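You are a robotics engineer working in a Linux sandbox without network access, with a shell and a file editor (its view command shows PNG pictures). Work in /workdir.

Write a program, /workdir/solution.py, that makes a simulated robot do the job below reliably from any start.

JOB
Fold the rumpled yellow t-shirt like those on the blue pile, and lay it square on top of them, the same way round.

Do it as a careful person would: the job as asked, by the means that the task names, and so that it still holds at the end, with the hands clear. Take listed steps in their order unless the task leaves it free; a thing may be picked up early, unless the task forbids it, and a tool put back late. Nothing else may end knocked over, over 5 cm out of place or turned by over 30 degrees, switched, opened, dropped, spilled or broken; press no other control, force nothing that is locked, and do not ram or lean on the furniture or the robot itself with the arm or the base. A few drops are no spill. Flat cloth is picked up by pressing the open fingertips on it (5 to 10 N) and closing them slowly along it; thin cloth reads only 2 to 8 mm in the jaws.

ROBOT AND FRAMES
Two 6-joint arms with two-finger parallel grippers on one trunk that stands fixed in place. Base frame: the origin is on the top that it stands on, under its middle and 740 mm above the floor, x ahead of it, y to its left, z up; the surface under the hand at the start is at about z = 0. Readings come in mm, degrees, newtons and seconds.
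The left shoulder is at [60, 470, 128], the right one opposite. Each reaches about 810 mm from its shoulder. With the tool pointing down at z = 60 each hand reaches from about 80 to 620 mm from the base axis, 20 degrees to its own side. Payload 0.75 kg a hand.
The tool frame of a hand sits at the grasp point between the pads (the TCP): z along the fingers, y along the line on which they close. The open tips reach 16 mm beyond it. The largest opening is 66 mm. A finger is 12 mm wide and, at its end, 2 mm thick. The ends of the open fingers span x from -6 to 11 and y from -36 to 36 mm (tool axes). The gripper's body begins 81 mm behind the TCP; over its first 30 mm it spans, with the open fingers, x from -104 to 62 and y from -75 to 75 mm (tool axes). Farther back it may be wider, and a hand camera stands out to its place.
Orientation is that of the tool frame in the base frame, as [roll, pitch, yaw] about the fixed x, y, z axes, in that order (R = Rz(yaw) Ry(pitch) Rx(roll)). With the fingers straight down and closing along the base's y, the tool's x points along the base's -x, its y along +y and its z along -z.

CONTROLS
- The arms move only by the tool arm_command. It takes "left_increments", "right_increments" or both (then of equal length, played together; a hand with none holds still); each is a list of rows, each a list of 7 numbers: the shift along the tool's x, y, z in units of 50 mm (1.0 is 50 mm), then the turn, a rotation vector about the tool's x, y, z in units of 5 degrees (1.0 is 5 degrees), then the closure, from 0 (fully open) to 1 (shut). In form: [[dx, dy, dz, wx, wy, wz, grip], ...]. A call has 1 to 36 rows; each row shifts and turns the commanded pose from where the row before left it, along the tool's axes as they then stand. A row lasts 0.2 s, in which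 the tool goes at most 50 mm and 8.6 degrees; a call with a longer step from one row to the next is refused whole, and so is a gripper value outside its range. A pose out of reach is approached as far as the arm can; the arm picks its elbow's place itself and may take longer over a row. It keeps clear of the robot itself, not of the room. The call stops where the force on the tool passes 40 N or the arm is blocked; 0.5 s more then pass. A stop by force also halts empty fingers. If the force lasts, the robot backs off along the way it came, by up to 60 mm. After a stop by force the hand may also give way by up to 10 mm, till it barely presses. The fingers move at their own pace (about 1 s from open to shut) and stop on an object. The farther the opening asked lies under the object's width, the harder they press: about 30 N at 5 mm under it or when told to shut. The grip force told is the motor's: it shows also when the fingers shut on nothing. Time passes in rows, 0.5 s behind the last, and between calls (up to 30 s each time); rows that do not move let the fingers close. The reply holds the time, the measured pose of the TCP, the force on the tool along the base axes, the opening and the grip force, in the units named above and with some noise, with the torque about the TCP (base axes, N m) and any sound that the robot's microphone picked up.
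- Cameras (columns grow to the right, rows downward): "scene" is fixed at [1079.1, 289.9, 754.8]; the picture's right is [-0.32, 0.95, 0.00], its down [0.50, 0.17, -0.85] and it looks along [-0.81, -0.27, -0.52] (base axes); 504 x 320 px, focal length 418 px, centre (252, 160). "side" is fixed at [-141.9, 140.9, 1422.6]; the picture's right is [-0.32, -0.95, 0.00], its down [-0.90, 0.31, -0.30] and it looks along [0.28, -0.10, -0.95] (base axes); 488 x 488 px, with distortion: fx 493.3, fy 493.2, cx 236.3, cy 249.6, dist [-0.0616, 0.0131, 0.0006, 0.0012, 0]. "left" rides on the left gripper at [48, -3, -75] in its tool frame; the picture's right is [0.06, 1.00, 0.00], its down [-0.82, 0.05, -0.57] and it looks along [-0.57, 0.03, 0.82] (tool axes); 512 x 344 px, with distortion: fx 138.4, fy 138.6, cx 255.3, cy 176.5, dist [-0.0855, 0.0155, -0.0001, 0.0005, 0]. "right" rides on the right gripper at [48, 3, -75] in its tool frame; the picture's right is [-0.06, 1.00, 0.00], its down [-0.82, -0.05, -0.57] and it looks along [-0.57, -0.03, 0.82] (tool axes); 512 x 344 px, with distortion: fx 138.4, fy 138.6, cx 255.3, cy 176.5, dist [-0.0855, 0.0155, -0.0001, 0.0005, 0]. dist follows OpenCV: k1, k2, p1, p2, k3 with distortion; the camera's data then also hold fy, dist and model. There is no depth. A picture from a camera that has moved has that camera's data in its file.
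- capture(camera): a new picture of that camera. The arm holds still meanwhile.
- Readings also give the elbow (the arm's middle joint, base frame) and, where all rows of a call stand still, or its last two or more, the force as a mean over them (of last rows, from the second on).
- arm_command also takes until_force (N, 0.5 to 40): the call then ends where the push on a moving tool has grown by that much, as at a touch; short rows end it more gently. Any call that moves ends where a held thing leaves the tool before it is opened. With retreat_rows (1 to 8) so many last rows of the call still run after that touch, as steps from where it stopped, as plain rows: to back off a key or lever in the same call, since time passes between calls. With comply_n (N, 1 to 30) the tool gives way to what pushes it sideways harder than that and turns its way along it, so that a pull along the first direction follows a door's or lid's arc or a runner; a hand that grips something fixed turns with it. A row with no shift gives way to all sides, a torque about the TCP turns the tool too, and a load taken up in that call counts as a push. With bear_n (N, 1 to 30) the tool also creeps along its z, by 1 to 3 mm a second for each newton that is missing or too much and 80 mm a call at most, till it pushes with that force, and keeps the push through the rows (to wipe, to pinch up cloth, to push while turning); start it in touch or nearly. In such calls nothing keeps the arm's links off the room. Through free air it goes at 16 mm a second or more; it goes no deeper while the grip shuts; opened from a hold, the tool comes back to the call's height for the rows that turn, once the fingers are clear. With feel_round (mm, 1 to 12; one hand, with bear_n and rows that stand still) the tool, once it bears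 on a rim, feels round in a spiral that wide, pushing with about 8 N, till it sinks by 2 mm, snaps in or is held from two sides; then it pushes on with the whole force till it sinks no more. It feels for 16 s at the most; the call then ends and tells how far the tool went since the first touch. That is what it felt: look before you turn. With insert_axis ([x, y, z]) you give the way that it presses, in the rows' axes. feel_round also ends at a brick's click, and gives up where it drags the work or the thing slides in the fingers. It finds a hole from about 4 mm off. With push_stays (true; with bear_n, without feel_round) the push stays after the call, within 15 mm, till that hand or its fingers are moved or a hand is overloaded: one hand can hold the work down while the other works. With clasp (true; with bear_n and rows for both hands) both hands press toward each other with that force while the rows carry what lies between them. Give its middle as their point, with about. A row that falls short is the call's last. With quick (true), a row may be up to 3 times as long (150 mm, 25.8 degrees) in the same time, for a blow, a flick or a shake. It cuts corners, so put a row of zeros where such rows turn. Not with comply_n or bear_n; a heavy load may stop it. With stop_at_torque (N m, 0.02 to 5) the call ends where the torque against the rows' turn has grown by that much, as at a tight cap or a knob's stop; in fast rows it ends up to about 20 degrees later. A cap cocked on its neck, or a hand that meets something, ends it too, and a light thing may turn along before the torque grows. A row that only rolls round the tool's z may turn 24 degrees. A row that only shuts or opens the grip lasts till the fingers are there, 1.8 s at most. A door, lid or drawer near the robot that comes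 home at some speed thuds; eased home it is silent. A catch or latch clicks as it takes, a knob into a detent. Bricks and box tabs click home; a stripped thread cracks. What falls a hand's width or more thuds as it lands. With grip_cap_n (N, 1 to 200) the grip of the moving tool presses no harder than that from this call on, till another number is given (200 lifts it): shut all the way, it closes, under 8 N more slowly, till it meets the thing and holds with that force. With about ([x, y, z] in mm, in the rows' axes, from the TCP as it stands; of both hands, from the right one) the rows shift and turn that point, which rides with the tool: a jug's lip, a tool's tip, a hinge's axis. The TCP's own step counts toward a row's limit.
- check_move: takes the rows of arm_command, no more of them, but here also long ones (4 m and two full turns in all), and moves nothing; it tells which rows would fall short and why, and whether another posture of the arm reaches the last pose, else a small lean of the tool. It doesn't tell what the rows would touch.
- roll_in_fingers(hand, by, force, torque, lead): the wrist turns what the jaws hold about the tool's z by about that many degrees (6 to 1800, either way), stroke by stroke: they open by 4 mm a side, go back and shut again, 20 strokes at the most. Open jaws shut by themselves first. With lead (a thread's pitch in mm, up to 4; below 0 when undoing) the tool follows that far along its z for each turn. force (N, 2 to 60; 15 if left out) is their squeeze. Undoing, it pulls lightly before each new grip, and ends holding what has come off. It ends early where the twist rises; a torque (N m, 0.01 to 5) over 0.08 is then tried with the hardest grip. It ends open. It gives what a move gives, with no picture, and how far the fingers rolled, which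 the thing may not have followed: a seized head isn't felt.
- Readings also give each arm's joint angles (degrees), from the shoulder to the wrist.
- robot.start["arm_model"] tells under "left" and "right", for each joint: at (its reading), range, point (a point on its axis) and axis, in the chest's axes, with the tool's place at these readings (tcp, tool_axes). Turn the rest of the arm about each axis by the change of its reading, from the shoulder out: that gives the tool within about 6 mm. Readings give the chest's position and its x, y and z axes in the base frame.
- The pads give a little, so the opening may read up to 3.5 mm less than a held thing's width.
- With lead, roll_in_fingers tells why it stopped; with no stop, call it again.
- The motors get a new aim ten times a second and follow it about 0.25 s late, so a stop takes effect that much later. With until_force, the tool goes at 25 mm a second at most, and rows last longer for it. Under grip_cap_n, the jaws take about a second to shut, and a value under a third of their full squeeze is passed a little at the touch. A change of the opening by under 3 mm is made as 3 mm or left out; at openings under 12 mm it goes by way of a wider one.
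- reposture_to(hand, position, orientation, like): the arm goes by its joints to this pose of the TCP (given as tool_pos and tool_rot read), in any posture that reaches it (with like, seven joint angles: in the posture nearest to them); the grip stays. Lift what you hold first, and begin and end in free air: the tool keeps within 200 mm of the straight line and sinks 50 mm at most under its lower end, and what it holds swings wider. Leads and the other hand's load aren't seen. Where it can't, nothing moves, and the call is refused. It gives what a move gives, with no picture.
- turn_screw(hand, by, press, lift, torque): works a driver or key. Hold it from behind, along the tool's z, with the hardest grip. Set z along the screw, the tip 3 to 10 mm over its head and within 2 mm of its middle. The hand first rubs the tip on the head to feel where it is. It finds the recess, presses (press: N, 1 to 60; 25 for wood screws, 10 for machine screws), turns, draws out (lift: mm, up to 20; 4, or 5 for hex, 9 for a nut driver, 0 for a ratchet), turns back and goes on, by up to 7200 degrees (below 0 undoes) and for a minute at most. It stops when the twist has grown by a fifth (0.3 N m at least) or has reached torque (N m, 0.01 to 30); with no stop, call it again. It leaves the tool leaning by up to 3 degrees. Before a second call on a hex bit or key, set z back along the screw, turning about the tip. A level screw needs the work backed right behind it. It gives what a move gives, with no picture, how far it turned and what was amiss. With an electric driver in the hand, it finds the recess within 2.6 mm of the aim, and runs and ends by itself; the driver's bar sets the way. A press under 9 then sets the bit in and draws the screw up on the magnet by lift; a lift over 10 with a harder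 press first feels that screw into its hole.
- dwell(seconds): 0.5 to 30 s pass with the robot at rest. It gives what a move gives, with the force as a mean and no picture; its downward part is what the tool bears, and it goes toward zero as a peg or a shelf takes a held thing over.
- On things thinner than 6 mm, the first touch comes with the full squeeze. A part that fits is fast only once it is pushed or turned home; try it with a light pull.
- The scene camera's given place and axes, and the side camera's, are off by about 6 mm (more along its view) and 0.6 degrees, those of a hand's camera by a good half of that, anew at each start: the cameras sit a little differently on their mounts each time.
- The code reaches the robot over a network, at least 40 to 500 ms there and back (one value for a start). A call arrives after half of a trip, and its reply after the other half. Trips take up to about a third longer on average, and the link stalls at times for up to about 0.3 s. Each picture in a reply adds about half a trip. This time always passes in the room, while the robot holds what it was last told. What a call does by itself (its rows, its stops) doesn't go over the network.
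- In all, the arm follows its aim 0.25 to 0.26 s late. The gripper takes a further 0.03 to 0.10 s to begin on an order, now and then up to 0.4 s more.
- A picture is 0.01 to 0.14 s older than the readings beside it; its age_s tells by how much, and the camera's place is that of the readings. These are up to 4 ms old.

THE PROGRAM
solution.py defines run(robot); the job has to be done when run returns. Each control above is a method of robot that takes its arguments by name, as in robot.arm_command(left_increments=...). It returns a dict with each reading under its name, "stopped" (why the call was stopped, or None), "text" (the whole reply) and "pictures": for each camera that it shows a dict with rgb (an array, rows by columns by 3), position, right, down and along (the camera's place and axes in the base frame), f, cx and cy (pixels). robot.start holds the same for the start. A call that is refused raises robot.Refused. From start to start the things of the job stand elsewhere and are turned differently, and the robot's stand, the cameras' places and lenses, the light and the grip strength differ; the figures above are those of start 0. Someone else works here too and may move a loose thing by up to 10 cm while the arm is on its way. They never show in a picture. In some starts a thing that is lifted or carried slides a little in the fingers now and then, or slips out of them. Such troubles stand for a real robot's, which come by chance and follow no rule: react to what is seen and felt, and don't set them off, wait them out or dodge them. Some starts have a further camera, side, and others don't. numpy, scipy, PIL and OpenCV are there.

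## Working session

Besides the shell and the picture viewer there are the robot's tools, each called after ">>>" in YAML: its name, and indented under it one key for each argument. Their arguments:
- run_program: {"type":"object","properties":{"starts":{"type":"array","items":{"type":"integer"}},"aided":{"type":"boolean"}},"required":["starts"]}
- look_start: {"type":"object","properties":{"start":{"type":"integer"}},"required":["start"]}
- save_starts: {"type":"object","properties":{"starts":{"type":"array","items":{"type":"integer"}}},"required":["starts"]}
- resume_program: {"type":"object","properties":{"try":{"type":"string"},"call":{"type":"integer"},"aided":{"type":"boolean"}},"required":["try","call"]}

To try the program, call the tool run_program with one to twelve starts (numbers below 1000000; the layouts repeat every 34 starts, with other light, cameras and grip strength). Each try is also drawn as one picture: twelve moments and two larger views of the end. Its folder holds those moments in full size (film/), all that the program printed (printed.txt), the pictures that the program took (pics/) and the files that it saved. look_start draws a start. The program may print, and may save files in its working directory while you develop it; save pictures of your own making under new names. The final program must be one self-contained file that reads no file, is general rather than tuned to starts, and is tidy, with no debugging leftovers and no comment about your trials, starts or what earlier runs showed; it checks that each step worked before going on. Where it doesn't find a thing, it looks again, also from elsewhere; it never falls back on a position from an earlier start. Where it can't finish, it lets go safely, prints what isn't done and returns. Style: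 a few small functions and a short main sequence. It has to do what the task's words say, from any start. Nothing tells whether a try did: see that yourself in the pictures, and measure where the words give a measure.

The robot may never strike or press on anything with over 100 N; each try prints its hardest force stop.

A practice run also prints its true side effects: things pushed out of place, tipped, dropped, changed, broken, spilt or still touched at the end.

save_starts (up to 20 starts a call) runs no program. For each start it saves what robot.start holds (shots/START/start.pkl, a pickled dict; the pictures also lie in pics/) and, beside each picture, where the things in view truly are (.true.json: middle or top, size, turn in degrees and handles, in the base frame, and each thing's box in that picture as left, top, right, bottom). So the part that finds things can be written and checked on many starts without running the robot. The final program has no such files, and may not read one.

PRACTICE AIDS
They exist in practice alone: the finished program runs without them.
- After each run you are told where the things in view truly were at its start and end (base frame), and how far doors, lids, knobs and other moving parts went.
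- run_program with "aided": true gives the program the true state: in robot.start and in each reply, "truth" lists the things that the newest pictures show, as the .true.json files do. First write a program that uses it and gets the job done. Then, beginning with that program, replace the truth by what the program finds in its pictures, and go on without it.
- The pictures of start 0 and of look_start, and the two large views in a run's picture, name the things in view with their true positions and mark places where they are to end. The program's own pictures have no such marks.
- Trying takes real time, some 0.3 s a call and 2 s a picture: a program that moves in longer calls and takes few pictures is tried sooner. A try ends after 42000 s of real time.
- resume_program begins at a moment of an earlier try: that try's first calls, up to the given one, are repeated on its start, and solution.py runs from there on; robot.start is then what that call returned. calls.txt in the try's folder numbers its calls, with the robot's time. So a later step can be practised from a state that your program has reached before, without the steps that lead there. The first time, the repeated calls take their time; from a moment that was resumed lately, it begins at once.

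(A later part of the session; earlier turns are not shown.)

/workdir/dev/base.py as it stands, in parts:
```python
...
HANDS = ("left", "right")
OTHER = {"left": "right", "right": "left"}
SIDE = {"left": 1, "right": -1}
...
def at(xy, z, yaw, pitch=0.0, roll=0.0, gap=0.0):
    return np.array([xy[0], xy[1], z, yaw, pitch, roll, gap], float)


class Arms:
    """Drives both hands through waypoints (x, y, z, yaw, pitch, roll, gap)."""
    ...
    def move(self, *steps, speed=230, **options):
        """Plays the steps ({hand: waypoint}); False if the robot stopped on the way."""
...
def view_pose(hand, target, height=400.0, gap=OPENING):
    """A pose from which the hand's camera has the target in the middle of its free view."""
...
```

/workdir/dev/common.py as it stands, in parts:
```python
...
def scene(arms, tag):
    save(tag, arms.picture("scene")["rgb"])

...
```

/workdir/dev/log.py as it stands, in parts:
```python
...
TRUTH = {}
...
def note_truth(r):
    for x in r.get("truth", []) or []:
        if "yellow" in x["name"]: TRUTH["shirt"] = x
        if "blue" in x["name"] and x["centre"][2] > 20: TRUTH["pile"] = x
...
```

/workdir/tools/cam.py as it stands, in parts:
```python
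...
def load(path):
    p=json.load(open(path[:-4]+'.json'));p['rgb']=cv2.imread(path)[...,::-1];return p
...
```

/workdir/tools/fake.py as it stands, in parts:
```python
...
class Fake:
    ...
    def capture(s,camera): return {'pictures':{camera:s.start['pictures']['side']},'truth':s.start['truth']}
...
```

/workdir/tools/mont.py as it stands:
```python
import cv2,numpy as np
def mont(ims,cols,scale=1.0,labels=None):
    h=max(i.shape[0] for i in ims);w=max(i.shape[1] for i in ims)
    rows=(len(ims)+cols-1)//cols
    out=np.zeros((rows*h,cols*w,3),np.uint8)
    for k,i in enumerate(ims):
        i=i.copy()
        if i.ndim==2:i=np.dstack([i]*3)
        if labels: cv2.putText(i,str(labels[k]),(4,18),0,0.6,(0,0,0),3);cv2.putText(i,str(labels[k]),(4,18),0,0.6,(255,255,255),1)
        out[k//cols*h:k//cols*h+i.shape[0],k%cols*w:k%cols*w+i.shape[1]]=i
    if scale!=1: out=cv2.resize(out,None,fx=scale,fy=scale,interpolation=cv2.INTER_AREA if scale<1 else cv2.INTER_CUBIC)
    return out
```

```bash
cd /workdir && cat dev/log.py dev/common.py dev/exp3.py dev/exp9.py dev/exp17.py
```

```text
import os as _os, time as _time, json as _json, traceback as _tb
_T0 = _time.time()
_LOG = open("log.txt", "a")
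START = int(_os.getcwd().split("start")[-1].split("_")[0]) if "start" in _os.getcwd() else -1
_N = [0]
TRUTH = {}
def log(*a):
    print("[%5.0f]" % (_time.time() - _T0), *a, file=_LOG, flush=True)
def note_truth(r):
    for x in r.get("truth", []) or []:
        if "yellow" in x["name"]: TRUTH["shirt"] = x
        if "blue" in x["name"] and x["centre"][2] > 20: TRUTH["pile"] = x
def log_reading(r, aim, hands):
    note_truth(r)
    s = "t=%.1f" % r["t"]
    for h in hands:
        s += " | %s %s e%s w%.1f F%s" % (h[0], np.round(r[h + "_tool_pos"]).astype(int).tolist(), np.round(np.array(r[h + "_tool_pos"]) - aim[h][0]).astype(int).tolist(), r[h + "_gripper_width"], np.round(r[h + "_wrist_force"]).astype(int).tolist())
    extra = [l for l in r["text"].split("\n") if not l.startswith(("t:", "left_", "right_", "chest", "left joints", "right joints", "stops so"))]
    log(s, r["stopped"] or "", [e for e in extra if e != r["stopped"]] or "")
def save(tag, rgb):
    _N[0] += 1
    cv2.imwrite("d%02d_%s.jpg" % (_N[0], tag), np.ascontiguousarray(rgb[..., ::-1]), [cv2.IMWRITE_JPEG_QUALITY, 92])
def mark(img, xy, col=(255, 0, 0), r=4):
    cv2.circle(img, tuple(int(v) for v in np.round(to_cell(np.asarray(xy)[:2]))), r, col, 1, cv2.LINE_AA)
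def mark_truth(img):
    t = TRUTH.get("shirt")
    if t:
        for p, c in zip(t["own_corners"] + [t["neck"]], [(0, 0, 255), (0, 160, 255), (255, 0, 255), (160, 0, 160), (0, 0, 0)]):
            mark(img, p, c, 2)
        log("truth", t["own_corners"], t["neck"], t.get("lies_open"), t.get("top_z"))

def side(arms, tag, z=3.):
    r = arms.robot.capture(camera="side"); note_truth(r)
    img = from_above(r["pictures"]["side"], z)[0].copy(); mark_truth(img); save(tag, img)

def look(arms, h, tag, z=3.):
    r = arms.robot.capture(camera=h); note_truth(r)
    top, w = from_above(r["pictures"][h], z)
    m = cloth_share(top) > 0.5
    m = ndimage.binary_opening(m & (w > 0) & (np.hypot(GRID[..., 0] - 300, GRID[..., 1] - 100) < 480), iterations=2)
    m = ndimage.binary_fill_holes(largest(ndimage.binary_closing(m, iterations=3)))
    img = top.copy(); mark_truth(img); save(tag, img)
    return m

def scene(arms, tag):
    save(tag, arms.picture("scene")["rgb"])

def pinch(arms, goals, gap=50, press=7):
    W = {h: (lambda z, g, p=p, yaw=azimuth(h, p) + wrap(yaw + 90 - azimuth(h, p), 180): at(p, z, yaw, gap=g)) for h, (p, yaw) in goals.items()}
    arms.move({h: W[h](95, gap) for h in W}, {h: W[h](45, gap) for h in W})
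    arms.move({**{h: W[h](2, gap) for h in W}, "speed": 70})
    arms.move({**{h: W[h](2, gap) for h in W}, "rows": 2}, {**{h: W[h](2, 0) for h in W}, "rows": 1}, bear_n=press)
    log("pinched", {h: arms.gap(h) for h in goals})

def release(arms, hands, gap=40):
    arms.move({h: arms.shifted(h, gap=gap) for h in hands}, {h: arms.shifted(h, dz=40, gap=gap) for h in hands}, {h: arms.shifted(h, dz=130, gap=gap) for h in hands})

def run(robot):
    try: main(robot)
    except Exception: log(_tb.format_exc()); print("crash")

AWAY = {h: at((230, SIDE[h] * 400), 300, -SIDE[h] * 40, gap=40) for h in HANDS}

def side_folds(arms, hem_travel, sleeve_travel, sleeve_du):
    a = unit([250 - 297, -200 - 207]); n = np.array([-a[1], a[0]]); d = heading(a)
    for s, o in ((-1, np.array([297., 207.])), (1, np.array([286., 208.]))):
        def B(u, v): return o + a * u + n * v
        P = {"left": B(18, s * 149), "right": B(316, s * (234 if s < 0 else 238))}
        Q = {"left": P["left"] - n * s * hem_travel + a * 4, "right": P["right"] - n * s * sleeve_travel + a * sleeve_du}
        pinch(arms, {h: (P[h], d + 90) for h in HANDS}, 36)
        F = {h: (P[h] + Q[h]) / 2 for h in HANDS}
        steps = []
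        for ang in (-60, -30, 0, 30, 60, 90):
            k = 1 - 0.10 * abs(np.sin(np.radians(2 * ang)))
            steps.append({h: at(F[h] + (F[h] - P[h]) * k * np.sin(np.radians(ang)), max(16, np.linalg.norm(F[h] - P[h]) * k * 0.85 * np.cos(np.radians(ang))), arms.way[h][3]) for h in HANDS})
        arms.move(*steps, speed=200); release(arms, HANDS, 36)
    arms.move(AWAY); side(arms, "strip")

def strip_frame():
    neck = np.array(TRUTH["shirt"]["neck"][:2]); c = np.array(TRUTH["shirt"]["own_corners"])[:2, :2].mean(0)
    a = unit(neck - c); return neck - a * 406, a, np.array([-a[1], a[0]])

def scoop(arms, h, edge, a, tilt, depth, gap=66):
    yaw = azimuth(h, edge) + wrap(heading(a) + 90 - azimuth(h, edge), 180); roll = -tilt * np.sign(direction(yaw - 90) @ a)
    def low(uu, z, g):
        t = np.radians(tilt); half = g / 2 + 2
        return at(edge + a * (uu + half * np.cos(t)), z + half * np.sin(t), yaw, roll=roll, gap=g)
    arms.move({h: low(-20, 70, gap)}, {h: low(-20, 35, gap)}); arms.move({h: low(-20, -3, gap), "speed": 80})
    arms.move({h: low(depth - 18, -3, gap), "speed": 50}, {h: low(depth, -1, 0), "rows": 6}, {"rows": 2})
    log("spine", arms.gap(h)); return yaw, roll

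def pinch2(arms, goals, gap=50, press=7, z0=0):
    def W(h, z, g):
        w = goals[h].copy(); w[2] = z0 + z; w[6] = g; return w
    arms.move({h: W(h, 95, gap) for h in goals}, {h: W(h, 45, gap) for h in goals})
    arms.move({**{h: W(h, 6, gap) for h in goals}, "speed": 70})
    arms.move({**{h: W(h, 6, gap) for h in goals}, "rows": 2}, {**{h: W(h, 6, 0) for h in goals}, "rows": 1}, bear_n=press)
    log("pinched", {h: arms.gap(h) for h in goals})

def straddle(arms, goals, gap=48, z0=0):
    """goals: {hand: (edge point, inward direction, yaw, pitch)}"""
    def W(h, z, g, tilt=15):
        p, inward, yaw, pitch = goals[h]
        return at(p + inward * 12, z0 + z, yaw, pitch, tilt * np.sign(direction(yaw + 90) @ inward), g)
    arms.move({h: W(h, 95, gap) for h in goals}, {h: W(h, 45, gap) for h in goals})
    arms.move({**{h: W(h, 9, gap) for h in goals}, "speed": 70})
    arms.move({**{h: W(h, 9, gap) for h in goals}, "rows": 3}, bear_n=8)
    arms.move({**{h: W(h, 4, 0) for h in goals}, "rows": 5}, {"rows": 2})
    log("straddled", {h: arms.gap(h) for h in goals})

def push(arms, h, centre, way, dist, tilt):
    yaw = azimuth(h, centre) + wrap(heading(way) - azimuth(h, centre), 180); pitch = tilt * np.sign(direction(yaw) @ way)
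    def W(s, z): return at(centre + way * s, z, yaw, pitch, gap=66)
    arms.move({h: W(-135, 110)}, {h: W(-135, 40)}); arms.move({h: W(-125, 10), "speed": 80})
    n = int(dist / 100) + 1
    for k in range(n): arms.move({h: W(-100 + dist * (k + 1) / n, 10)}, speed=100)
    arms.move({h: W(-125 + dist, 20)}, {h: W(-135 + dist, 120)})

def look(arms, hands, tag):
    best = None
    for h in hands:
        r = arms.robot.capture(camera=h); note_truth(r)
        top, w = from_above(r["pictures"][h])
        w = w * ndimage.binary_erosion(top.max(2) > 60, iterations=3) + 1e-6 * (w > 0)
        if best is None: best, weight = top, w
        else:
            best = np.where((w > weight)[..., None], top, best); weight = np.maximum(w, weight)
    m = cloth_share(best) > 0.5
    m &= (np.hypot(GRID[..., 0] - 250, GRID[..., 1]) < 400)
    m = ndimage.binary_opening(m, iterations=2)
    m = ndimage.binary_fill_holes(largest(ndimage.binary_closing(m, iterations=3)))
    img = np.ascontiguousarray(best).copy(); mark_truth(img)
    return m, img

def side(arms, tag, z=3.):
    r = arms.robot.capture(camera="side"); note_truth(r)
    img = from_above(r["pictures"]["side"], z)[0].copy(); mark_truth(img); save(tag, img)
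    return img

def inset(mask, p, depth=22):
    pts = GRID[mask]
    near = pts[np.linalg.norm(pts - p, axis=1) < 50]
    return p + unit(near.mean(0) - p) * depth

def pinch(arms, goals, gap=50, press=5):
    W = {}
    for h, (p, yaw) in goals.items():
        az = azimuth(h, p)
        yaw = az if yaw is None or radius(h, p) > 590 else az + wrap(yaw - az, 180)
        W[h] = lambda z, g, p=p, yaw=yaw: at(p, z, yaw, gap=g)
    for k in range(2):
        arms.move({h: W[h](110 if k == 0 else 60, gap) for h in W}, {h: W[h](35, gap) for h in W}, {**{h: W[h](16, gap) for h in W}, "speed": 60})
        arms.move({**{h: W[h](16, gap) for h in W}, "rows": 2}, {**{h: W[h](16, 0) for h in W}, "rows": 2}, bear_n=press)
        log("pinched", {h: arms.gap(h) for h in goals})
        W = {h: W[h] for h in W if arms.gap(h) < 1}
        if not W: return True
    return False

def release(arms, hands, gap=40):
    arms.move({h: arms.shifted(h, gap=gap) for h in hands}, {h: arms.shifted(h, dz=40, gap=gap) for h in hands}, {h: arms.shifted(h, dz=130, gap=gap) for h in hands})

def corners():
    c = np.array(TRUTH["shirt"]["own_corners"]); return [(c[1], c[2]), (c[0], c[3])]

def assign(p, q):
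    def cost(l, r): return max(radius("left", l), radius("right", r)) + 0.3 * (radius("left", l) + radius("right", r))
    return cost(p, q) < cost(q, p)

SA, SV, HA, HV = 112., 238., -212., 150.
HALF = 91.

def side_lay(arms, H, S, xl, y0, fold, gap):
    H, S = H[:2], S[:2]
    hh, sh = ("left", "right") if assign(H, S) else ("right", "left")
    P = {hh: H, sh: S}
    line = heading(P["left"] - P["right"])
    if not pinch(arms, {h: (P[h], line) for h in HANDS}, gap): return None
    a = np.array([0., SIDE[sh]]); v = np.array([-1., 0]); c = np.array([xl + HALF, y0])
    F = {sh: c + a * SA + v * SV, hh: c + a * HA + v * HV}
    e = unit(F["left"] - F["right"]); m = np.array([-e[1], e[0]])
    turn = wrap(heading(e) - line)
    yaw = {h: arms.way[h][3] + turn for h in HANDS}
    mid = (F["left"] + F["right"]) / 2
    def P_(s, z, k=1.):
        while True:
            w = {h: at(mid + (F[h] - mid) * k - m * s, z, yaw[h]) for h in HANDS}
            if all(np.linalg.norm(w[h][:3] - SHOULDER[h]) < 745 for h in HANDS) or s < 0: return w
            s -= 10
    ok = arms.move({h: arms.shifted(h, dz=100) for h in HANDS}, P_(280, 540, 0.97), P_(480, 520), {"rows": 2})
    arms.picture("scene")
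    steps = [P_(500, 450), P_(150, 165)]
    if not fold: steps += [P_(0, 28)]
    else:
        R = {sh: SV - HALF, hh: HV - HALF}
        for ang in (0, 35, 65, 90):
            k = 1 - 0.12 * np.sin(np.radians(2 * ang))
            steps.append({h: at(F[h] - v * R[h] * (1 + k * np.sin(np.radians(ang))), TIP + max(16, R[h] * k * np.cos(np.radians(ang))), yaw[h]) for h in HANDS})
    arms.move(*steps, speed=200)
    arms.picture("scene")
    release(arms, HANDS)
    return a

def run(robot):
    try: main(robot)
    except Exception: log(_tb.format_exc()); print("crash")

def main(robot):
    arms = Arms(robot); note_truth(robot.start)
    pile = np.array(TRUTH["pile"]["centre"][:2]); pyaw = TRUTH["pile"]["yaw"]
    var = START // 34
    gap = (50, 34)[var % 2]
    home = {h: view_pose(h, [280., 0]) for h in HANDS}
    away = {h: at((230, SIDE[h] * 400), 300, -SIDE[h] * 40, gap=40) for h in HANDS}
    arms.move(home)
    m, img = look(arms, HANDS, "heap"); c = GRID[m].mean(0)
    a = "left" if c[1] > 0 else "right"; b = OTHER[a]
    yaw = azimuth(a, c)
    arms.move({a: at(c, 130, yaw, gap=66)}); m, img = look(arms, [a], "heap"); c = np.array(TRUTH["shirt"]["centre"][:2])
    arms.move({a: at(c, 130, yaw, gap=66)}, {a: at(c, 45, yaw, gap=66)}, {a: at(c, 45, yaw, gap=0)})
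    for H, low in ((520, 170), (660, 330)):
        s = SIDE[a]
        top = np.array([240, -s * (30 if H < 600 else 0)]); end = top + [0, s * (H - low) * 0.95]
        yaw = -s * 60
        arms.move({a: arms.shifted(a, dz=150)}, {a: at(top, H, yaw), b: view_pose(b, [240, 0], 300)}, {"rows": 2}, {a: at(end, low, yaw), "speed": 180})
        m, img = look(arms, [b], "tail")
        pts = GRID[m]; e = pts[(pts[:, 1] * -s).argmax()]; g = inset(m, e)
        arms.move({b: view_pose(b, g, 140)})
        m, img = look(arms, [b], "tail")
        pts = GRID[m]; e = pts[(pts[:, 1] * -s).argmax()]; g = inset(m, e); mark(img, g); save("tail", img)
        if not pinch(arms, {b: (g, None)}): return
        if H < 600:
            arms.move({a: arms.shifted(a, gap=66)}, {a: arms.shifted(a, dy=s * 40, dz=100, gap=66), b: arms.shifted(b, dz=60)})
            a, b = b, a
    y0 = -125 if pile[0] < 300 else (25 if pile[1] > 0 else 0)
    def both(x, z, half, y=y0 / 2):
        return {h: at((x, y + SIDE[h] * half), z, -SIDE[h] * 70) for h in HANDS}
    arms.move({b: arms.shifted(b, dz=100)}, both(400, 420, 220), both(480, 380, 250), both(170, 60, 250))
    release(arms, HANDS); arms.move(home)
    m, img = look(arms, HANDS, "diag"); save("diag", img); side(arms, "diagS")
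    edge = outline(m)
    def hidden(p): return np.linalg.norm(edge - p[:2], axis=1).min()
    H, S = min(corners(), key=lambda k: hidden(k[0]) + hidden(k[1]) - 0.2 * np.linalg.norm(k[0] - k[1]))
    ax = side_lay(arms, H, S, 200 if y0 > -100 else 230, y0, False, gap)
    if ax is None: return
    arms.move(home); m, img = look(arms, HANDS, "flat"); save("flat", img)
    arms.move(away); side(arms, "flatS")
    t = img.astype(float)
    up = ((t[..., 0] > 1.7 * t[..., 1]) & m).sum() > 60
    log("face up", up)
    H, S = sorted(corners(), key=lambda k: k[0][0] + k[1][0])[int(up)]
    xl = 140
    ax = side_lay(arms, H, S, xl, y0, True, gap)
    if ax is None: return
    arms.move(home); m, img = look(arms, HANDS, "f1"); save("f1", img); arms.move(away); side(arms, "f1S")
    H, S = sorted(corners(), key=lambda k: k[0][0] + k[1][0])[1]
    H, S = H[:2], S[:2]
    hh, sh = ("left", "right") if H[1] > S[1] else ("right", "left")
    P = {hh: H, sh: S}
    d = heading(S - H); d += -np.degrees(np.arctan2(SV - HV, SA - HA)) * (1 if sh == "right" else -1)
    a = direction(d); v = np.array([-a[1], a[0]]); v *= np.sign(v[0])
    log("axis", d)
    if not pinch(arms, {h: (P[h], d) for h in HANDS}, gap): return
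    R = {sh: SV - HALF, hh: HV - HALF}
    steps = []
    for ang in (-65, -35, 0, 35, 65, 90):
        k = 1 - 0.12 * abs(np.sin(np.radians(2 * ang)))
        steps.append({h: at(P[h] - v * R[h] * (1 + k * np.sin(np.radians(ang))), TIP + max(18, R[h] * k * np.cos(np.radians(ang))), arms.way[h][3]) for h in HANDS})
    arms.move(*steps, speed=170); arms.picture("scene"); release(arms, HANDS)
    arms.move(home); m, img = look(arms, HANDS, "f2"); save("f2", img); arms.move(away); side(arms, "f2S")
    hem = H - v * HV - a * 8
    hv = (var // 2) % 2
    p = hem + a * (8 if hv == 0 else 16)
    if not pinch(arms, {hh: (p, d + 90 if hv == 0 else d)}, 44 if hv == 0 else 66): return
    yaw = arms.way[hh][3]
    L = 205
    line = hem + a * 217; line = line - a * max(0, (min(100, 70 if y0 < -100 and hh == "left" else 100) - SIDE[hh] * line[1]))
    arms.move({hh: at((p + line) / 2, 150, yaw)}, {hh: at(line, L + TIP, yaw)}, {hh: at(line + a * L * 0.6, L * 0.65 + TIP, yaw)}, {hh: at(line + a * L * 0.95, 45, yaw)}, speed=170)
    arms.picture("scene"); release(arms, [hh])
    arms.move({h: view_pose(h, line + a * 100, 300) for h in HANDS}); m, img = look(arms, HANDS, "f3"); save("f3", img); arms.move(away); side(arms, "f3S")
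    pts = GRID[m]; ua, uv = pts @ a, pts @ v
    p = a * (np.percentile(ua, 0.5) + 14) + v * (np.percentile(uv, 3) + np.percentile(uv, 97)) / 2
    h = "left" if pile[1] > 0 else "right"
    cdir = direction(pyaw + 90)
    turn = wrap(heading(cdir) - heading(-a))
    if not pinch(arms, {h: (p, d + 90)}, 56): return
    yaw = arms.way[h][3]
    turn = min((turn - 360, turn, turn + 360), key=lambda t: abs(yaw + t - azimuth(h, pile)))
    log("turn", turn, yaw + turn - azimuth(h, pile))
    arms.move({h: at(p + a * 80, 150, yaw)}, {h: at(p + a * 100, 330, yaw)}, {h: at(pile + cdir * 110, 320, yaw + turn)}, {"rows": 2})
    arms.picture("scene")
    arms.move({h: at(pile + cdir * 115, 255, yaw + turn)}, {h: at(pile - cdir * 90, 75, yaw + turn)}, speed=130)
    arms.picture("scene"); release(arms, [h])
    arms.move({h: view_pose(h, pile, 300)})
    r = arms.robot.capture(camera=h); note_truth(r); img = from_above(r["pictures"][h], 50.)[0].copy(); mark_truth(img); save("end", img)
    arms.move({h: at((200, SIDE[h] * 200), 350, -SIDE[h] * 60, gap=40)}); side(arms, "endS", 50.)
    log(TRUTH["shirt"])

def main(robot):
    arms = Arms(robot); note_truth(robot.start)
    o = np.array([287., 216.]); a = unit(np.array([257., -199]) - o); n = np.array([-a[1], a[0]]); d = heading(a)
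    def B(u, v): return o + a * u + n * v
    V = {"left": 76., "right": -76.}
    pinch(arms, {"left": (B(16, V["left"]), d + 90), "right": (B(16, V["right"]), azimuth("right", B(16, -76)) + 90)}, 40)
    yaw = {h: arms.way[h][3] for h in HANDS}
    scene(arms, "pinch")
    def W(u, z, roll=15): return {h: at(B(u, V[h]), z, yaw[h], roll=(-roll if h == "right" else 0)) for h in HANDS}
    arms.move(W(40, 60, 5), W(110, 140), W(190, 170), speed=200); scene(arms, "top")
    arms.move(W(270, 145), W(340, 85), W(372, 35), speed=200); scene(arms, "down")
    release(arms, HANDS, 36)
    arms.move(AWAY); side(arms, "packet", 15.); scene(arms, "packet")

def main(robot):
    arms = Arms(robot); note_truth(robot.start)
    home, cdir, nn = np.array([444., 346]), direction(135), direction(45)
    push(arms, "left", home, -nn, 190, 8); arms.move(AWAY); side(arms, "upPile", 41.); log(TRUTH["pile"])
    pile = np.array(TRUTH["pile"]["centre"][:2]); cdir = direction(TRUTH["pile"]["yaw"] + 90); nn = direction(TRUTH["pile"]["yaw"])
    a = unit([-21., -205]); n = np.array([-a[1], a[0]]); edge = np.array([266., -4])
    V = {"left": 82., "right": -82.}; yaw = heading(n)
    def W(c, turn, z, gap=0, roll=0):
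        return {h: at(c + direction(yaw + turn) * V[h], z, yaw + turn, pitch=-12 * np.sign(V[h]), roll=roll, gap=gap) for h in HANDS}
    g = edge + a * 12
    straddle(arms, {h: (edge + n * V[h], a, yaw, -12 * np.sign(V[h])) for h in HANDS})
    turn = wrap(heading(-cdir) - heading(a)); end = pile - cdir * 92
    arms.move(W(g + a * 20, 0, 80), W(g + a * 80, 0, 180), W(g + a * 80, 0, 270), speed=170)
    arms.move(W(end + cdir * 200, turn, 270), speed=150); scene(arms, "hang")
    arms.move(W(end + cdir * 205, turn, 240), W(end + cdir * 120, turn, 180), W(end + cdir * 45, turn, 112), W(end, turn, 60), speed=130); scene(arms, "lay")
    release(arms, HANDS, 36)
    arms.move(AWAY); side(arms, "flip", 55.); scene(arms, "flip"); log(TRUTH["pile"])
    pile = np.array(TRUTH["pile"]["centre"][:2])
    push(arms, "left", pile, nn, (home - pile) @ nn, 30)
    arms.move({"left": at((150, -50), 300, -80, gap=40)}); scene(arms, "end"); side(arms, "end", 60.)
    log(TRUTH["shirt"], TRUTH["pile"])
```

```bash
cd /workdir && ls runs | tr '\n' ' ' && cat tools/dm.py tools/fake.py tools/cam.py && python tools/dm.py 008 all diagS 4 0.6 && cp view/a.png view/b.png && python tools/dm.py 008 all flatS 4 0.6
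```

```text
003_start6 004_start0 004_start12 004_start14 004_start3 004_start6 004_start8 006_start1 006_start10 006_start11 006_start14 006_start16 006_start2 006_start4 006_start5 006_start6 006_start7 006_start8 006_start9 007_start1 007_start11 007_start13 007_start17 007_start7 008_start1 008_start111 008_start118 008_start119 008_start12 008_start36 008_start4 008_start42 008_start55 008_start73 008_start81 008_start82 009_start119 010_start119 011_start119 012_start119 013_start119 014_start119 015_start119 016_start119 017_start119 018_start119 019_start119 020_start119 021_start119 022_start119 023_start119 024_start119 025_start119 026_start119 027_start119 028_start119 import sys,glob,cv2,numpy as np
sys.path.insert(0,'/workdir/tools')
from mont import mont
# dm.py run starts pattern cols scale
run=sys.argv[1];starts=sys.argv[2].split(',');pat=sys.argv[3];cols=int(sys.argv[4]);sc=float(sys.argv[5])
if starts==['all']: starts=sorted([d.split('start')[1] for d in glob.glob(f'/workdir/runs/{run}_start*')],key=int)
S=[];L=[]
for s in starts:
    fs=sorted(sum([glob.glob(f'/workdir/runs/{run}_start{s}/d*{p}*.jpg') for p in pat.split(',')],[]))
    for f in fs:
        im=cv2.imread(f)
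        if im.shape[:2]==(525,700): im=im[60:430,110:590]
        S.append(im);L.append(s+' '+f.split('/')[-1][1:-4])
cv2.imwrite('/workdir/view/a.png',mont(S,cols,sc,L))
"""Kinematics-only stand-in for the robot, to catch crashes before a real try."""
import sys,os,pickle,json,numpy as np
from scipy.spatial.transform import Rotation as R
class Fake:
    class Refused(Exception): pass
    def __init__(s,n):
        s.start=pickle.load(open(f'/workdir/shots/{n%34}/start.pkl','rb'))
        s.start['truth']=json.load(open(f'/workdir/shots/{n%34}/pics/000_side.true.json'))['things']
        s.r=dict(s.start)
    def arm_command(s,**k):
        s.r=dict(s.r)
        for h in('left','right'):
            rows=k.get(h+'_increments')
            if not rows: continue
            assert len(rows)<=36
            p=np.array(s.r[h+'_tool_pos']);Q=R.from_euler('xyz',s.r[h+'_tool_rot'],degrees=True)
            q=3 if k.get('quick') else 1
            for w in rows:
                w=np.array(w);assert np.linalg.norm(w[:3])<=q and np.linalg.norm(w[3:6])*5<=8.6*q and 0<=w[6]<=1
                p=p+Q.apply(w[:3]*50);Q=Q*R.from_rotvec(w[3:6]*5,degrees=True)
            s.r[h+'_tool_pos']=list(p);s.r[h+'_tool_rot']=list(Q.as_euler('xyz',degrees=True));s.r[h+'_gripper_width']=max(3,66*(1-w[6]));n=len(rows)
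        s.r['t']+=n*.2+.7;s.r['text']=''
        return s.r
    def capture(s,camera): return {'pictures':{camera:s.start['pictures']['side']},'truth':s.start['truth']}
    def dwell(s,seconds): return s.r
if __name__=='__main__':
    n=int(sys.argv[1]);d=f'/tmp/fake_start{n}';os.system(f'rm -rf {d}');os.makedirs(d);os.chdir(d)
    g={};exec(compile(open('/workdir/solution.py').read(),'/workdir/solution.py','exec'),g);g['run'](Fake(n));print(open('log.txt').read()[-int(sys.argv[2]) if len(sys.argv)>2 else -1500:])
import cv2,numpy as np,json,pickle
def project(p,P):
    P=np.asarray(P,float)
    d=P-np.asarray(p['position'])
    z=d@np.asarray(p['along']); z=np.where(z>1,z,np.nan)
    x=d@np.asarray(p['right'])/z;y=d@np.asarray(p['down'])/z
    if 'dist' in p:
        k1,k2,p1,p2,k3=p['dist'];r2=x*x+y*y;g=1+k1*r2+k2*r2*r2+k3*r2**3
        x,y=x*g+2*p1*x*y+p2*(r2+2*x*x),y*g+p1*(r2+2*y*y)+2*p2*x*y
    return np.stack([p['cx']+p['f']*x,p['cy']+p.get('fy',p['f'])*y],-1)
def top(p,x0=-400,x1=800,y0=-800,y1=800,s=3.,z=0):
    xs=np.arange(x1,x0,-s);ys=np.arange(y1,y0,-s)
    X,Y=np.meshgrid(xs,ys,indexing='ij')
    uv=np.nan_to_num(project(p,np.dstack([X,Y,X*0+z])),nan=-9).astype(np.float32)
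    return cv2.remap(np.ascontiguousarray(p['rgb'][...,::-1]),uv[...,0],uv[...,1],cv2.INTER_CUBIC)
def load(path):
    p=json.load(open(path[:-4]+'.json'));p['rgb']=cv2.imread(path)[...,::-1];return p
def start(s): return pickle.load(open(f'/workdir/shots/{s}/start.pkl','rb'))
```

View /workdir/view/b.png

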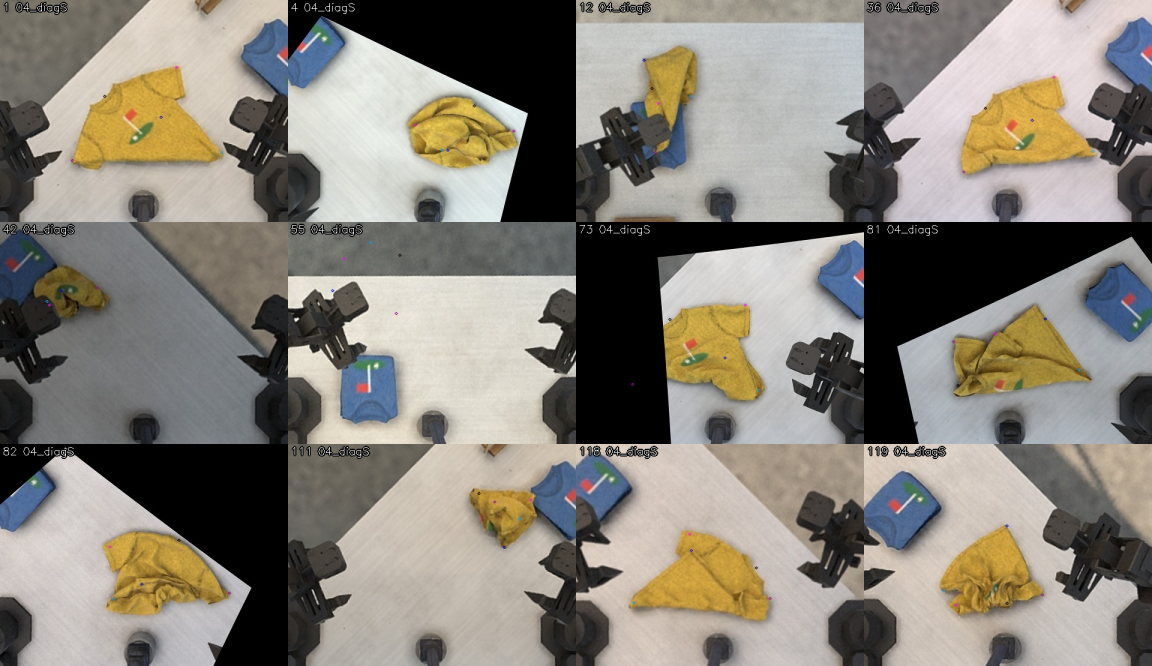

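View /workdir/view/a.png

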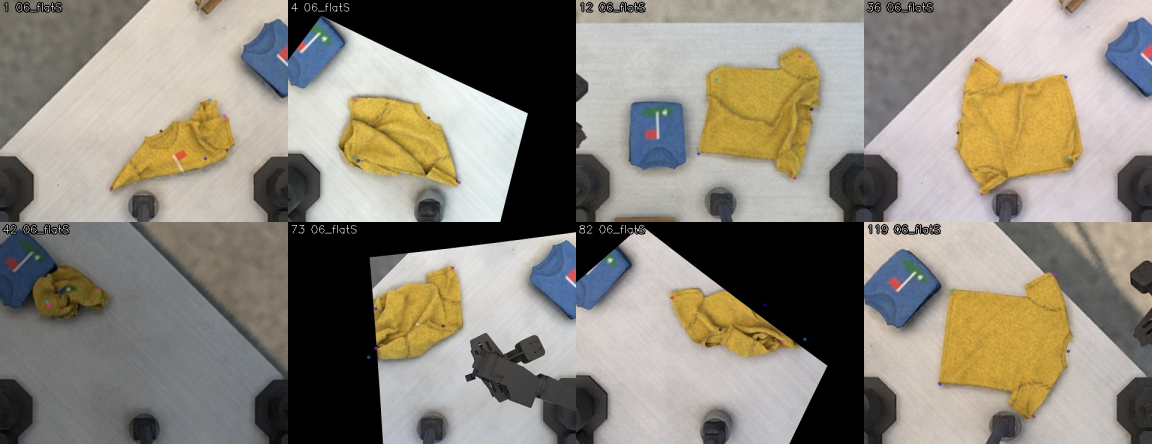

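```bash
cd /workdir && cat > dev/exp18.py <<'EOF'

def main(robot):
    arms = Arms(robot); note_truth(robot.start)
    park = {h: at((300, SIDE[h] * 380), 380, 0, 8, gap=66) for h in HANDS}
    arms.move(park)
    for h in HANDS: note_truth(arms.robot.capture(camera=h))
    for h in HANDS:
        for dy in (110, -110):
            arms.move({h: view_pose(h, (280, SIDE[h] * dy), 380), OTHER[h]: park[OTHER[h]]}); note_truth(arms.robot.capture(camera=h))
    pile = np.array(TRUTH["pile"]["centre"][:2]); h = "left" if pile[1] > 0 else "right"
    arms.move({h: view_pose(h, pile, 260), OTHER[h]: park[OTHER[h]]}); note_truth(arms.robot.capture(camera=h))
    _json.dump(TRUTH, open("truth.json", "w"))
    if pile[0] < 300:
        arms.move({"left": at((200, 420), 380, 0, gap=66), "right": at((250, 100), 270, 90, 12)})
        arms.move({"right": at((120, 123), 270, 90, 12)})
        for x in (60, 20, 0):
            arms.move({"right": at((x, 123), 250, 90, 12)})
        scene(arms, "mast")
EOF
cat dev/base.py dev/log.py dev/common.py dev/exp18.py > solution.py && python tools/fake.py 3 600
```

```text
 396] e[0, 0, 0] w66.0 F[0, 0, -1] | r [170, -180, 392] e[0, 0, 0] w66.0 F[-1, 0, 0]  ['']
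[    0] t=12.8 | l [125, 177, 276] e[0, 0, 0] w66.0 F[0, 0, -1] | r [298, -380, 396] e[0, 0, 0] w66.0 F[-1, 0, 0]  ['']
[    0] t=16.3 | l [197, 421, 396] e[0, 0, 0] w66.0 F[0, 0, -1] | r [248, 92, 284] e[0, 0, 0] w3.0 F[-1, 0, 0]  ['']
[    0] t=17.6 | r [120, 115, 284] e[0, 0, 0] w3.0 F[-1, 0, 0]  ['']
[    0] t=18.7 | r [60, 116, 264] e[0, 0, 0] w3.0 F[-1, 0, 0]  ['']
[    0] t=19.6 | r [20, 116, 264] e[0, 0, 0] w3.0 F[-1, 0, 0]  ['']
[    0] t=20.5 | r [0, 116, 264] e[0, 0, 0] w3.0 F[-1, 0, 0]  ['']
```

>>> run_program:
  starts: [170,171,172,173,174,175,177,178,181,182,191,196]
  aided: true

```text
start 170: the program ran to its end; ended at 18 s after 13 calls; force stops 0; side effects: none; picture: runs/029_start170/film.png
truly, at the start (base frame, mm): yellow t-shirt middle [85.0, -151.0, 28.0], its own corners (two of the hem, then the upper outer ends) [[40.0, -199.0, 2.0], [131.0, -213.0, 2.0], [169.0, -199.0, 1.0], [-8.0, -152.0, 1.0]], the middle of its top edge [149.0, -72.0, 2.0], 20% lying open; folded blue t-shirt middle [414.0, -370.0, 31.0], turned -44.0 degrees; folded blue t-shirt middle [420.0, -377.0, 10.0], turned -46.0 degrees
truly, at the end (base frame, mm): yellow t-shirt middle [85.0, -151.0, 28.0], its own corners (two of the hem, then the upper outer ends) [[40.0, -199.0, 2.0], [131.0, -213.0, 2.0], [169.0, -199.0, 1.0], [-8.0, -152.0, 1.0]], the middle of its top edge [149.0, -72.0, 2.0], 20% lying open; folded blue t-shirt middle [414.0, -370.0, 31.0], turned -44.0 degrees; folded blue t-shirt middle [420.0, -377.0, 10.0], turned -46.0 degrees; sale sign middle [658.0, -191.0, 71.0], turned -45.0 degrees

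start 171: the program ran to its end; ended at 13 s after 13 calls; force stops 0; side effects: none; picture: runs/029_start171/film.png
truly, at the start (base frame, mm): yellow t-shirt middle [166.0, -180.0, 28.0], its own corners (two of the hem, then the upper outer ends) [[127.0, -232.0, 2.0], [219.0, -236.0, 2.0], [255.0, -217.0, 1.0], [73.0, -192.0, 1.0]], the middle of its top edge [220.0, -93.0, 2.0], 20% lying open; folded blue t-shirt middle [485.0, -441.0, 31.0], turned -44.0 degrees; folded blue t-shirt middle [491.0, -447.0, 10.0], turned -46.0 degrees
truly, at the end (base frame, mm): yellow t-shirt middle [166.0, -180.0, 28.0], its own corners (two of the hem, then the upper outer ends) [[127.0, -232.0, 2.0], [219.0, -236.0, 2.0], [255.0, -217.0, 1.0], [73.0, -192.0, 1.0]], the middle of its top edge [220.0, -93.0, 2.0], 20% lying open; folded blue t-shirt middle [485.0, -441.0, 31.0], turned -44.0 degrees; folded blue t-shirt middle [491.0, -447.0, 10.0], turned -46.0 degrees; sale sign middle [728.0, -261.0, 71.0], turned -45.0 degrees

start 172: the program ran to its end; ended at 15 s after 13 calls; force stops 0; side effects: none; picture: runs/029_start172/film.png
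truly, at the start (base frame, mm): yellow t-shirt middle [143.0, -123.0, 28.0], its own corners (two of the hem, then the upper outer ends) [[81.0, -143.0, 2.0], [153.0, -200.0, 2.0], [194.0, -205.0, 1.0], [60.0, -79.0, 1.0]], the middle of its top edge [237.0, -84.0, 2.0], 20% lying open; folded blue t-shirt middle [485.0, -441.0, 31.0], turned -44.0 degrees; folded blue t-shirt middle [491.0, -447.0, 10.0], turned -46.0 degrees
truly, at the end (base frame, mm): yellow t-shirt middle [143.0, -123.0, 28.0], its own corners (two of the hem, then the upper outer ends) [[81.0, -143.0, 2.0], [153.0, -200.0, 2.0], [194.0, -205.0, 1.0], [60.0, -79.0, 1.0]], the middle of its top edge [237.0, -84.0, 2.0], 20% lying open; folded blue t-shirt middle [485.0, -441.0, 31.0], turned -44.0 degrees; folded blue t-shirt middle [491.0, -447.0, 10.0], turned -46.0 degrees; sale sign middle [728.0, -261.0, 71.0], turned -45.0 degrees

start 173: the program ran to its end; ended at 28 s after 19 calls; force stops 0; side effects: none; picture: runs/029_start173/film.png
truly, at the start (base frame, mm): yellow t-shirt middle [141.0, -199.0, 28.0], its own corners (two of the hem, then the upper outer ends) [[197.0, -234.0, 2.0], [194.0, -142.0, 2.0], [173.0, -107.0, 1.0], [160.0, -290.0, 1.0]], the middle of its top edge [52.0, -151.0, 2.0], 21% lying open; folded blue t-shirt middle [119.0, 205.0, 31.0], turned 91.0 degrees; folded blue t-shirt middle [120.0, 213.0, 10.0], turned 89.0 degrees
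truly, at the end (base frame, mm): yellow t-shirt middle [141.0, -199.0, 28.0], its own corners (two of the hem, then the upper outer ends) [[197.0, -234.0, 2.0], [194.0, -142.0, 2.0], [173.0, -107.0, 1.0], [160.0, -290.0, 1.0]], the middle of its top edge [52.0, -151.0, 2.0], 21% lying open; folded blue t-shirt middle [119.0, 205.0, 31.0], turned 91.0 degrees; folded blue t-shirt middle [120.0, 213.0, 10.0], turned 89.0 degrees; sale sign middle [-180.0, 250.0, 71.0], turned 90.0 degrees

start 174: the program ran to its end; ended at 16 s after 13 calls; force stops 0; side effects: none; picture: runs/029_start174/film.png
truly, at the start (base frame, mm): yellow t-shirt middle [273.0, 103.0, 28.0], its own corners (two of the hem, then the upper outer ends) [[313.0, 51.0, 2.0], [343.0, 137.0, 2.0], [335.0, 178.0, 1.0], [259.0, 11.0, 1.0]], the middle of its top edge [206.0, 180.0, 2.0], 20% lying open; folded blue t-shirt middle [512.0, 414.0, 31.0], turned 46.0 degrees; folded blue t-shirt middle [518.0, 420.0, 10.0], turned 44.0 degrees; sale sign middle [332.0, 658.0, 71.0], turned 45.0 degrees
truly, at the end (base frame, mm): yellow t-shirt middle [273.0, 103.0, 28.0], its own corners (two of the hem, then the upper outer ends) [[313.0, 51.0, 2.0], [343.0, 137.0, 2.0], [335.0, 178.0, 1.0], [259.0, 11.0, 1.0]], the middle of its top edge [206.0, 180.0, 2.0], 20% lying open; folded blue t-shirt middle [512.0, 414.0, 31.0], turned 46.0 degrees; folded blue t-shirt middle [518.0, 420.0, 10.0], turned 44.0 degrees; sale sign middle [332.0, 658.0, 71.0], turned 45.0 degrees

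start 175: the program ran to its end; ended at 19 s after 13 calls; force stops 0; side effects: none; picture: runs/029_start175/film.png
truly, at the start (base frame, mm): yellow t-shirt middle [156.0, -196.0, 28.0], its own corners (two of the hem, then the upper outer ends) [[91.0, -207.0, 2.0], [154.0, -274.0, 2.0], [193.0, -285.0, 1.0], [81.0, -140.0, 1.0]], the middle of its top edge [255.0, -173.0, 2.0], 20% lying open; folded blue t-shirt middle [485.0, -441.0, 31.0], turned -44.0 degrees; folded blue t-shirt middle [491.0, -447.0, 10.0], turned -46.0 degrees
truly, at the end (base frame, mm): yellow t-shirt middle [156.0, -196.0, 28.0], its own corners (two of the hem, then the upper outer ends) [[91.0, -207.0, 2.0], [154.0, -274.0, 2.0], [193.0, -285.0, 1.0], [81.0, -140.0, 1.0]], the middle of its top edge [255.0, -173.0, 2.0], 20% lying open; folded blue t-shirt middle [485.0, -441.0, 31.0], turned -44.0 degrees; folded blue t-shirt middle [491.0, -447.0, 10.0], turned -46.0 degrees; sale sign middle [728.0, -261.0, 71.0], turned -45.0 degrees

start 177: the program ran to its end; ended at 17 s after 13 calls; force stops 0; side effects: none; picture: runs/029_start177/film.png
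truly, at the start (base frame, mm): yellow t-shirt middle [284.0, 148.0, 28.0], its own corners (two of the hem, then the upper outer ends) [[325.0, 97.0, 2.0], [353.0, 184.0, 2.0], [344.0, 224.0, 1.0], [272.0, 55.0, 1.0]], the middle of its top edge [215.0, 223.0, 2.0], 21% lying open; folded blue t-shirt middle [512.0, 414.0, 31.0], turned 46.0 degrees; folded blue t-shirt middle [518.0, 420.0, 10.0], turned 44.0 degrees
truly, at the end (base frame, mm): yellow t-shirt middle [284.0, 148.0, 28.0], its own corners (two of the hem, then the upper outer ends) [[325.0, 97.0, 2.0], [353.0, 184.0, 2.0], [344.0, 224.0, 1.0], [272.0, 55.0, 1.0]], the middle of its top edge [215.0, 223.0, 2.0], 21% lying open; folded blue t-shirt middle [512.0, 414.0, 31.0], turned 46.0 degrees; folded blue t-shirt middle [518.0, 420.0, 10.0], turned 44.0 degrees; sale sign middle [332.0, 658.0, 71.0], turned 45.0 degrees

start 178: the program ran to its end; ended at 20 s after 13 calls; force stops 0; side effects: none; picture: runs/029_start178/film.png
truly, at the start (base frame, mm): yellow t-shirt middle [236.0, 33.0, 28.0], its own corners (two of the hem, then the upper outer ends) [[262.0, -27.0, 2.0], [311.0, 50.0, 2.0], [313.0, 91.0, 1.0], [200.0, -53.0, 1.0]], the middle of its top edge [188.0, 123.0, 2.0], 20% lying open; folded blue t-shirt middle [512.0, 414.0, 31.0], turned 46.0 degrees; folded blue t-shirt middle [518.0, 420.0, 10.0], turned 44.0 degrees; sale sign middle [332.0, 658.0, 71.0], turned 45.0 degrees
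truly, at the end (base frame, mm): yellow t-shirt middle [236.0, 33.0, 28.0], its own corners (two of the hem, then the upper outer ends) [[262.0, -27.0, 2.0], [311.0, 50.0, 2.0], [313.0, 91.0, 1.0], [200.0, -53.0, 1.0]], the middle of its top edge [188.0, 123.0, 2.0], 20% lying open; folded blue t-shirt middle [512.0, 414.0, 31.0], turned 46.0 degrees; folded blue t-shirt middle [518.0, 420.0, 10.0], turned 44.0 degrees; sale sign middle [332.0, 658.0, 71.0], turned 45.0 degrees

start 181: the program ran to its end; ended at 14 s after 13 calls; force stops 0; side effects: none; picture: runs/029_start181/film.png
truly, at the start (base frame, mm): yellow t-shirt middle [278.0, 112.0, 28.0], its own corners (two of the hem, then the upper outer ends) [[317.0, 60.0, 2.0], [348.0, 146.0, 2.0], [341.0, 186.0, 1.0], [262.0, 20.0, 1.0]], the middle of its top edge [212.0, 190.0, 2.0], 20% lying open; folded blue t-shirt middle [512.0, 414.0, 31.0], turned 46.0 degrees; folded blue t-shirt middle [518.0, 420.0, 10.0], turned 44.0 degrees; sale sign middle [332.0, 658.0, 71.0], turned 45.0 degrees
truly, at the end (base frame, mm): yellow t-shirt middle [278.0, 112.0, 28.0], its own corners (two of the hem, then the upper outer ends) [[317.0, 60.0, 2.0], [348.0, 146.0, 2.0], [341.0, 186.0, 1.0], [262.0, 20.0, 1.0]], the middle of its top edge [212.0, 190.0, 2.0], 20% lying open; folded blue t-shirt middle [512.0, 414.0, 31.0], turned 46.0 degrees; folded blue t-shirt middle [518.0, 420.0, 10.0], turned 44.0 degrees; sale sign middle [332.0, 658.0, 71.0], turned 45.0 degrees

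start 182: the program ran to its end; ended at 22 s after 19 calls; force stops 0; side effects: none; picture: runs/029_start182/film.png
truly, at the start (base frame, mm): yellow t-shirt middle [222.0, -189.0, 28.0], its own corners (two of the hem, then the upper outer ends) [[282.0, -216.0, 2.0], [266.0, -126.0, 2.0], [240.0, -94.0, 1.0], [254.0, -277.0, 1.0]], the middle of its top edge [127.0, -155.0, 2.0], 20% lying open; folded blue t-shirt middle [219.0, 205.0, 31.0], turned 91.0 degrees; folded blue t-shirt middle [220.0, 213.0, 10.0], turned 89.0 degrees
truly, at the end (base frame, mm): yellow t-shirt middle [222.0, -189.0, 28.0], its own corners (two of the hem, then the upper outer ends) [[282.0, -216.0, 2.0], [266.0, -126.0, 2.0], [240.0, -94.0, 1.0], [254.0, -277.0, 1.0]], the middle of its top edge [127.0, -155.0, 2.0], 20% lying open; sale sign middle [-80.0, 250.0, 71.0], turned 90.0 degrees; folded blue t-shirt middle [219.0, 205.0, 31.0], turned 91.0 degrees; folded blue t-shirt middle [220.0, 213.0, 10.0], turned 89.0 degrees

start 191: the program ran to its end; ended at 24 s after 19 calls; force stops 0; side effects: none; picture: runs/029_start191/film.png
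truly, at the start (base frame, mm): yellow t-shirt middle [157.0, -238.0, 28.0], its own corners (two of the hem, then the upper outer ends) [[222.0, -250.0, 2.0], [185.0, -166.0, 2.0], [152.0, -142.0, 1.0], [209.0, -316.0, 1.0]], the middle of its top edge [56.0, -228.0, 2.0], 20% lying open; folded blue t-shirt middle [119.0, 205.0, 31.0], turned 91.0 degrees; folded blue t-shirt middle [120.0, 213.0, 10.0], turned 89.0 degrees
truly, at the end (base frame, mm): yellow t-shirt middle [157.0, -238.0, 28.0], its own corners (two of the hem, then the upper outer ends) [[222.0, -250.0, 2.0], [185.0, -166.0, 2.0], [152.0, -142.0, 1.0], [209.0, -316.0, 1.0]], the middle of its top edge [56.0, -228.0, 2.0], 20% lying open; folded blue t-shirt middle [119.0, 205.0, 31.0], turned 91.0 degrees; folded blue t-shirt middle [120.0, 213.0, 10.0], turned 89.0 degrees; sale sign middle [-180.0, 250.0, 71.0], turned 90.0 degrees

start 196: the program ran to its end; ended at 22 s after 19 calls; force stops 0; side effects: none; picture: runs/029_start196/film.png
truly, at the start (base frame, mm): yellow t-shirt middle [134.0, -257.0, 28.0], its own corners (two of the hem, then the upper outer ends) [[199.0, -267.0, 2.0], [160.0, -184.0, 2.0], [127.0, -161.0, 1.0], [188.0, -334.0, 1.0]], the middle of its top edge [33.0, -248.0, 2.0], 20% lying open; folded blue t-shirt middle [119.0, 205.0, 31.0], turned 91.0 degrees; folded blue t-shirt middle [120.0, 213.0, 10.0], turned 89.0 degrees
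truly, at the end (base frame, mm): yellow t-shirt middle [134.0, -257.0, 28.0], its own corners (two of the hem, then the upper outer ends) [[199.0, -267.0, 2.0], [160.0, -184.0, 2.0], [127.0, -161.0, 1.0], [188.0, -334.0, 1.0]], the middle of its top edge [33.0, -248.0, 2.0], 20% lying open; folded blue t-shirt middle [119.0, 205.0, 31.0], turned 91.0 degrees; folded blue t-shirt middle [120.0, 213.0, 10.0], turned 89.0 degrees; sale sign middle [-180.0, 250.0, 71.0], turned 90.0 degrees
```

```bash
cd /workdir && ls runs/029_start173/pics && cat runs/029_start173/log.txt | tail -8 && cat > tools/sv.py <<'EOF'
import sys,glob,cv2,numpy as np,json
sys.path.insert(0,'/workdir/tools')
from mont import mont
from cam import load
exec(open('/workdir/dev/base.py').read())
S=[];L=[]
acc=[]
for d in sorted(glob.glob('/workdir/runs/029_start*')):
    fs=[f for f in sorted(glob.glob(d+'/pics/*.png')) if ('left' in f or 'right' in f) and not f.split('/')[-1].startswith('000')]
    P=[load(f) for f in fs]
    print(d[-3:],[ (f.split('/')[-1][:-4],round(p['f'])) for f,p in zip(fs,P)][:2],P[0]['rgb'].shape,P[0]['cx'],P[0]['cy'])
    for f,p in zip(fs,P):
        if 'left' in f: acc.append(cv2.resize(p['rgb'],(512,344)))
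    if d[-3:] in('170','173','174'):
        for f,p in zip(fs,P): S.append(np.ascontiguousarray(p['rgb'][...,::-1]));L.append(d[-3:]+f.split('/')[-1][:-4])
cv2.imwrite('/workdir/view/a.png',mont(S,4,0.7,L))
cv2.imwrite('/workdir/view/b.png',np.percentile(np.array(acc),90,axis=0).astype(np.uint8)[...,::-1])
EOF
python tools/sv.py
```

```text
000_left.json
000_left.png
000_right.json
000_right.png
000_scene.json
000_scene.png
000_side.json
000_side.png
002_left.json
002_left.png
003_right.json
003_right.png
006_left.json
006_left.png
008_left.json
008_left.png
011_right.json
011_right.png
013_right.json
013_right.png
016_left.json
016_left.png
023_scene.json
023_scene.png
[   10] t=11.5 | l [295, 378, 398] e[-3, -2, 2] w66.0 F[-2, 2, -6] | r [233, -186, 395] e[-3, -2, 0] w66.0 F[-2, -3, -4]  
[   12] t=13.9 | l [296, 379, 397] e[-2, -1, 2] w66.0 F[-2, -1, -2] | r [170, -178, 392] e[0, 2, -1] w66.0 F[2, 3, 3]  
[   15] t=17.5 | l [126, 181, 276] e[1, 4, 0] w66.0 F[0, 1, 1] | r [294, -381, 399] e[-3, -1, 3] w66.0 F[-2, -1, -5]  
[   18] t=22.0 | l [195, 419, 395] e[-2, -2, -1] w66.0 F[-1, -1, -4] | r [253, 90, 276] e[4, -1, -8] w0.0 F[-4, -10, -5]  
[   19] t=23.4 | r [119, 118, 279] e[-1, 3, -5] w0.0 F[-1, -10, -5]  
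[   20] t=24.7 | r [61, 117, 265] e[1, 2, 1] w0.0 F[0, 2, 2]  
[   21] t=25.8 | r [19, 116, 255] e[-2, 0, -9] w0.0 F[-1, 7, 4]  
[   21] t=26.9 | r [1, 114, 262] e[1, -2, -2] w0.0 F[1, -9, -4]  
170 [('002_left', 138), ('003_right', 138)] (344, 512, 3) 255.3 176.5
171 [('002_left', 138), ('003_right', 138)] (344, 512, 3) 255.3 176.5
172 [('002_left', 138), ('003_right', 138)] (344, 512, 3) 255.3 176.5
173 [('002_left', 138), ('003_right', 138)] (344, 512, 3) 255.3 176.5
174 [('002_left', 138), ('003_right', 138)] (344, 512, 3) 255.3 176.5
175 [('002_left', 138), ('003_right', 138)] (344, 512, 3) 255.3 176.5
177 [('002_left', 138), ('003_right', 138)] (344, 512, 3) 255.3 176.5
178 [('002_left', 138), ('003_right', 138)] (344, 512, 3) 255.3 176.5
181 [('002_left', 138), ('003_right', 138)] (344, 512, 3) 255.3 176.5
182 [('002_left', 138), ('003_right', 138)] (344, 512, 3) 255.3 176.5
191 [('002_left', 138), ('003_right', 138)] (344, 512, 3) 255.3 176.5
196 [('002_left', 138), ('003_right', 138)] (344, 512, 3) 255.3 176.5
```

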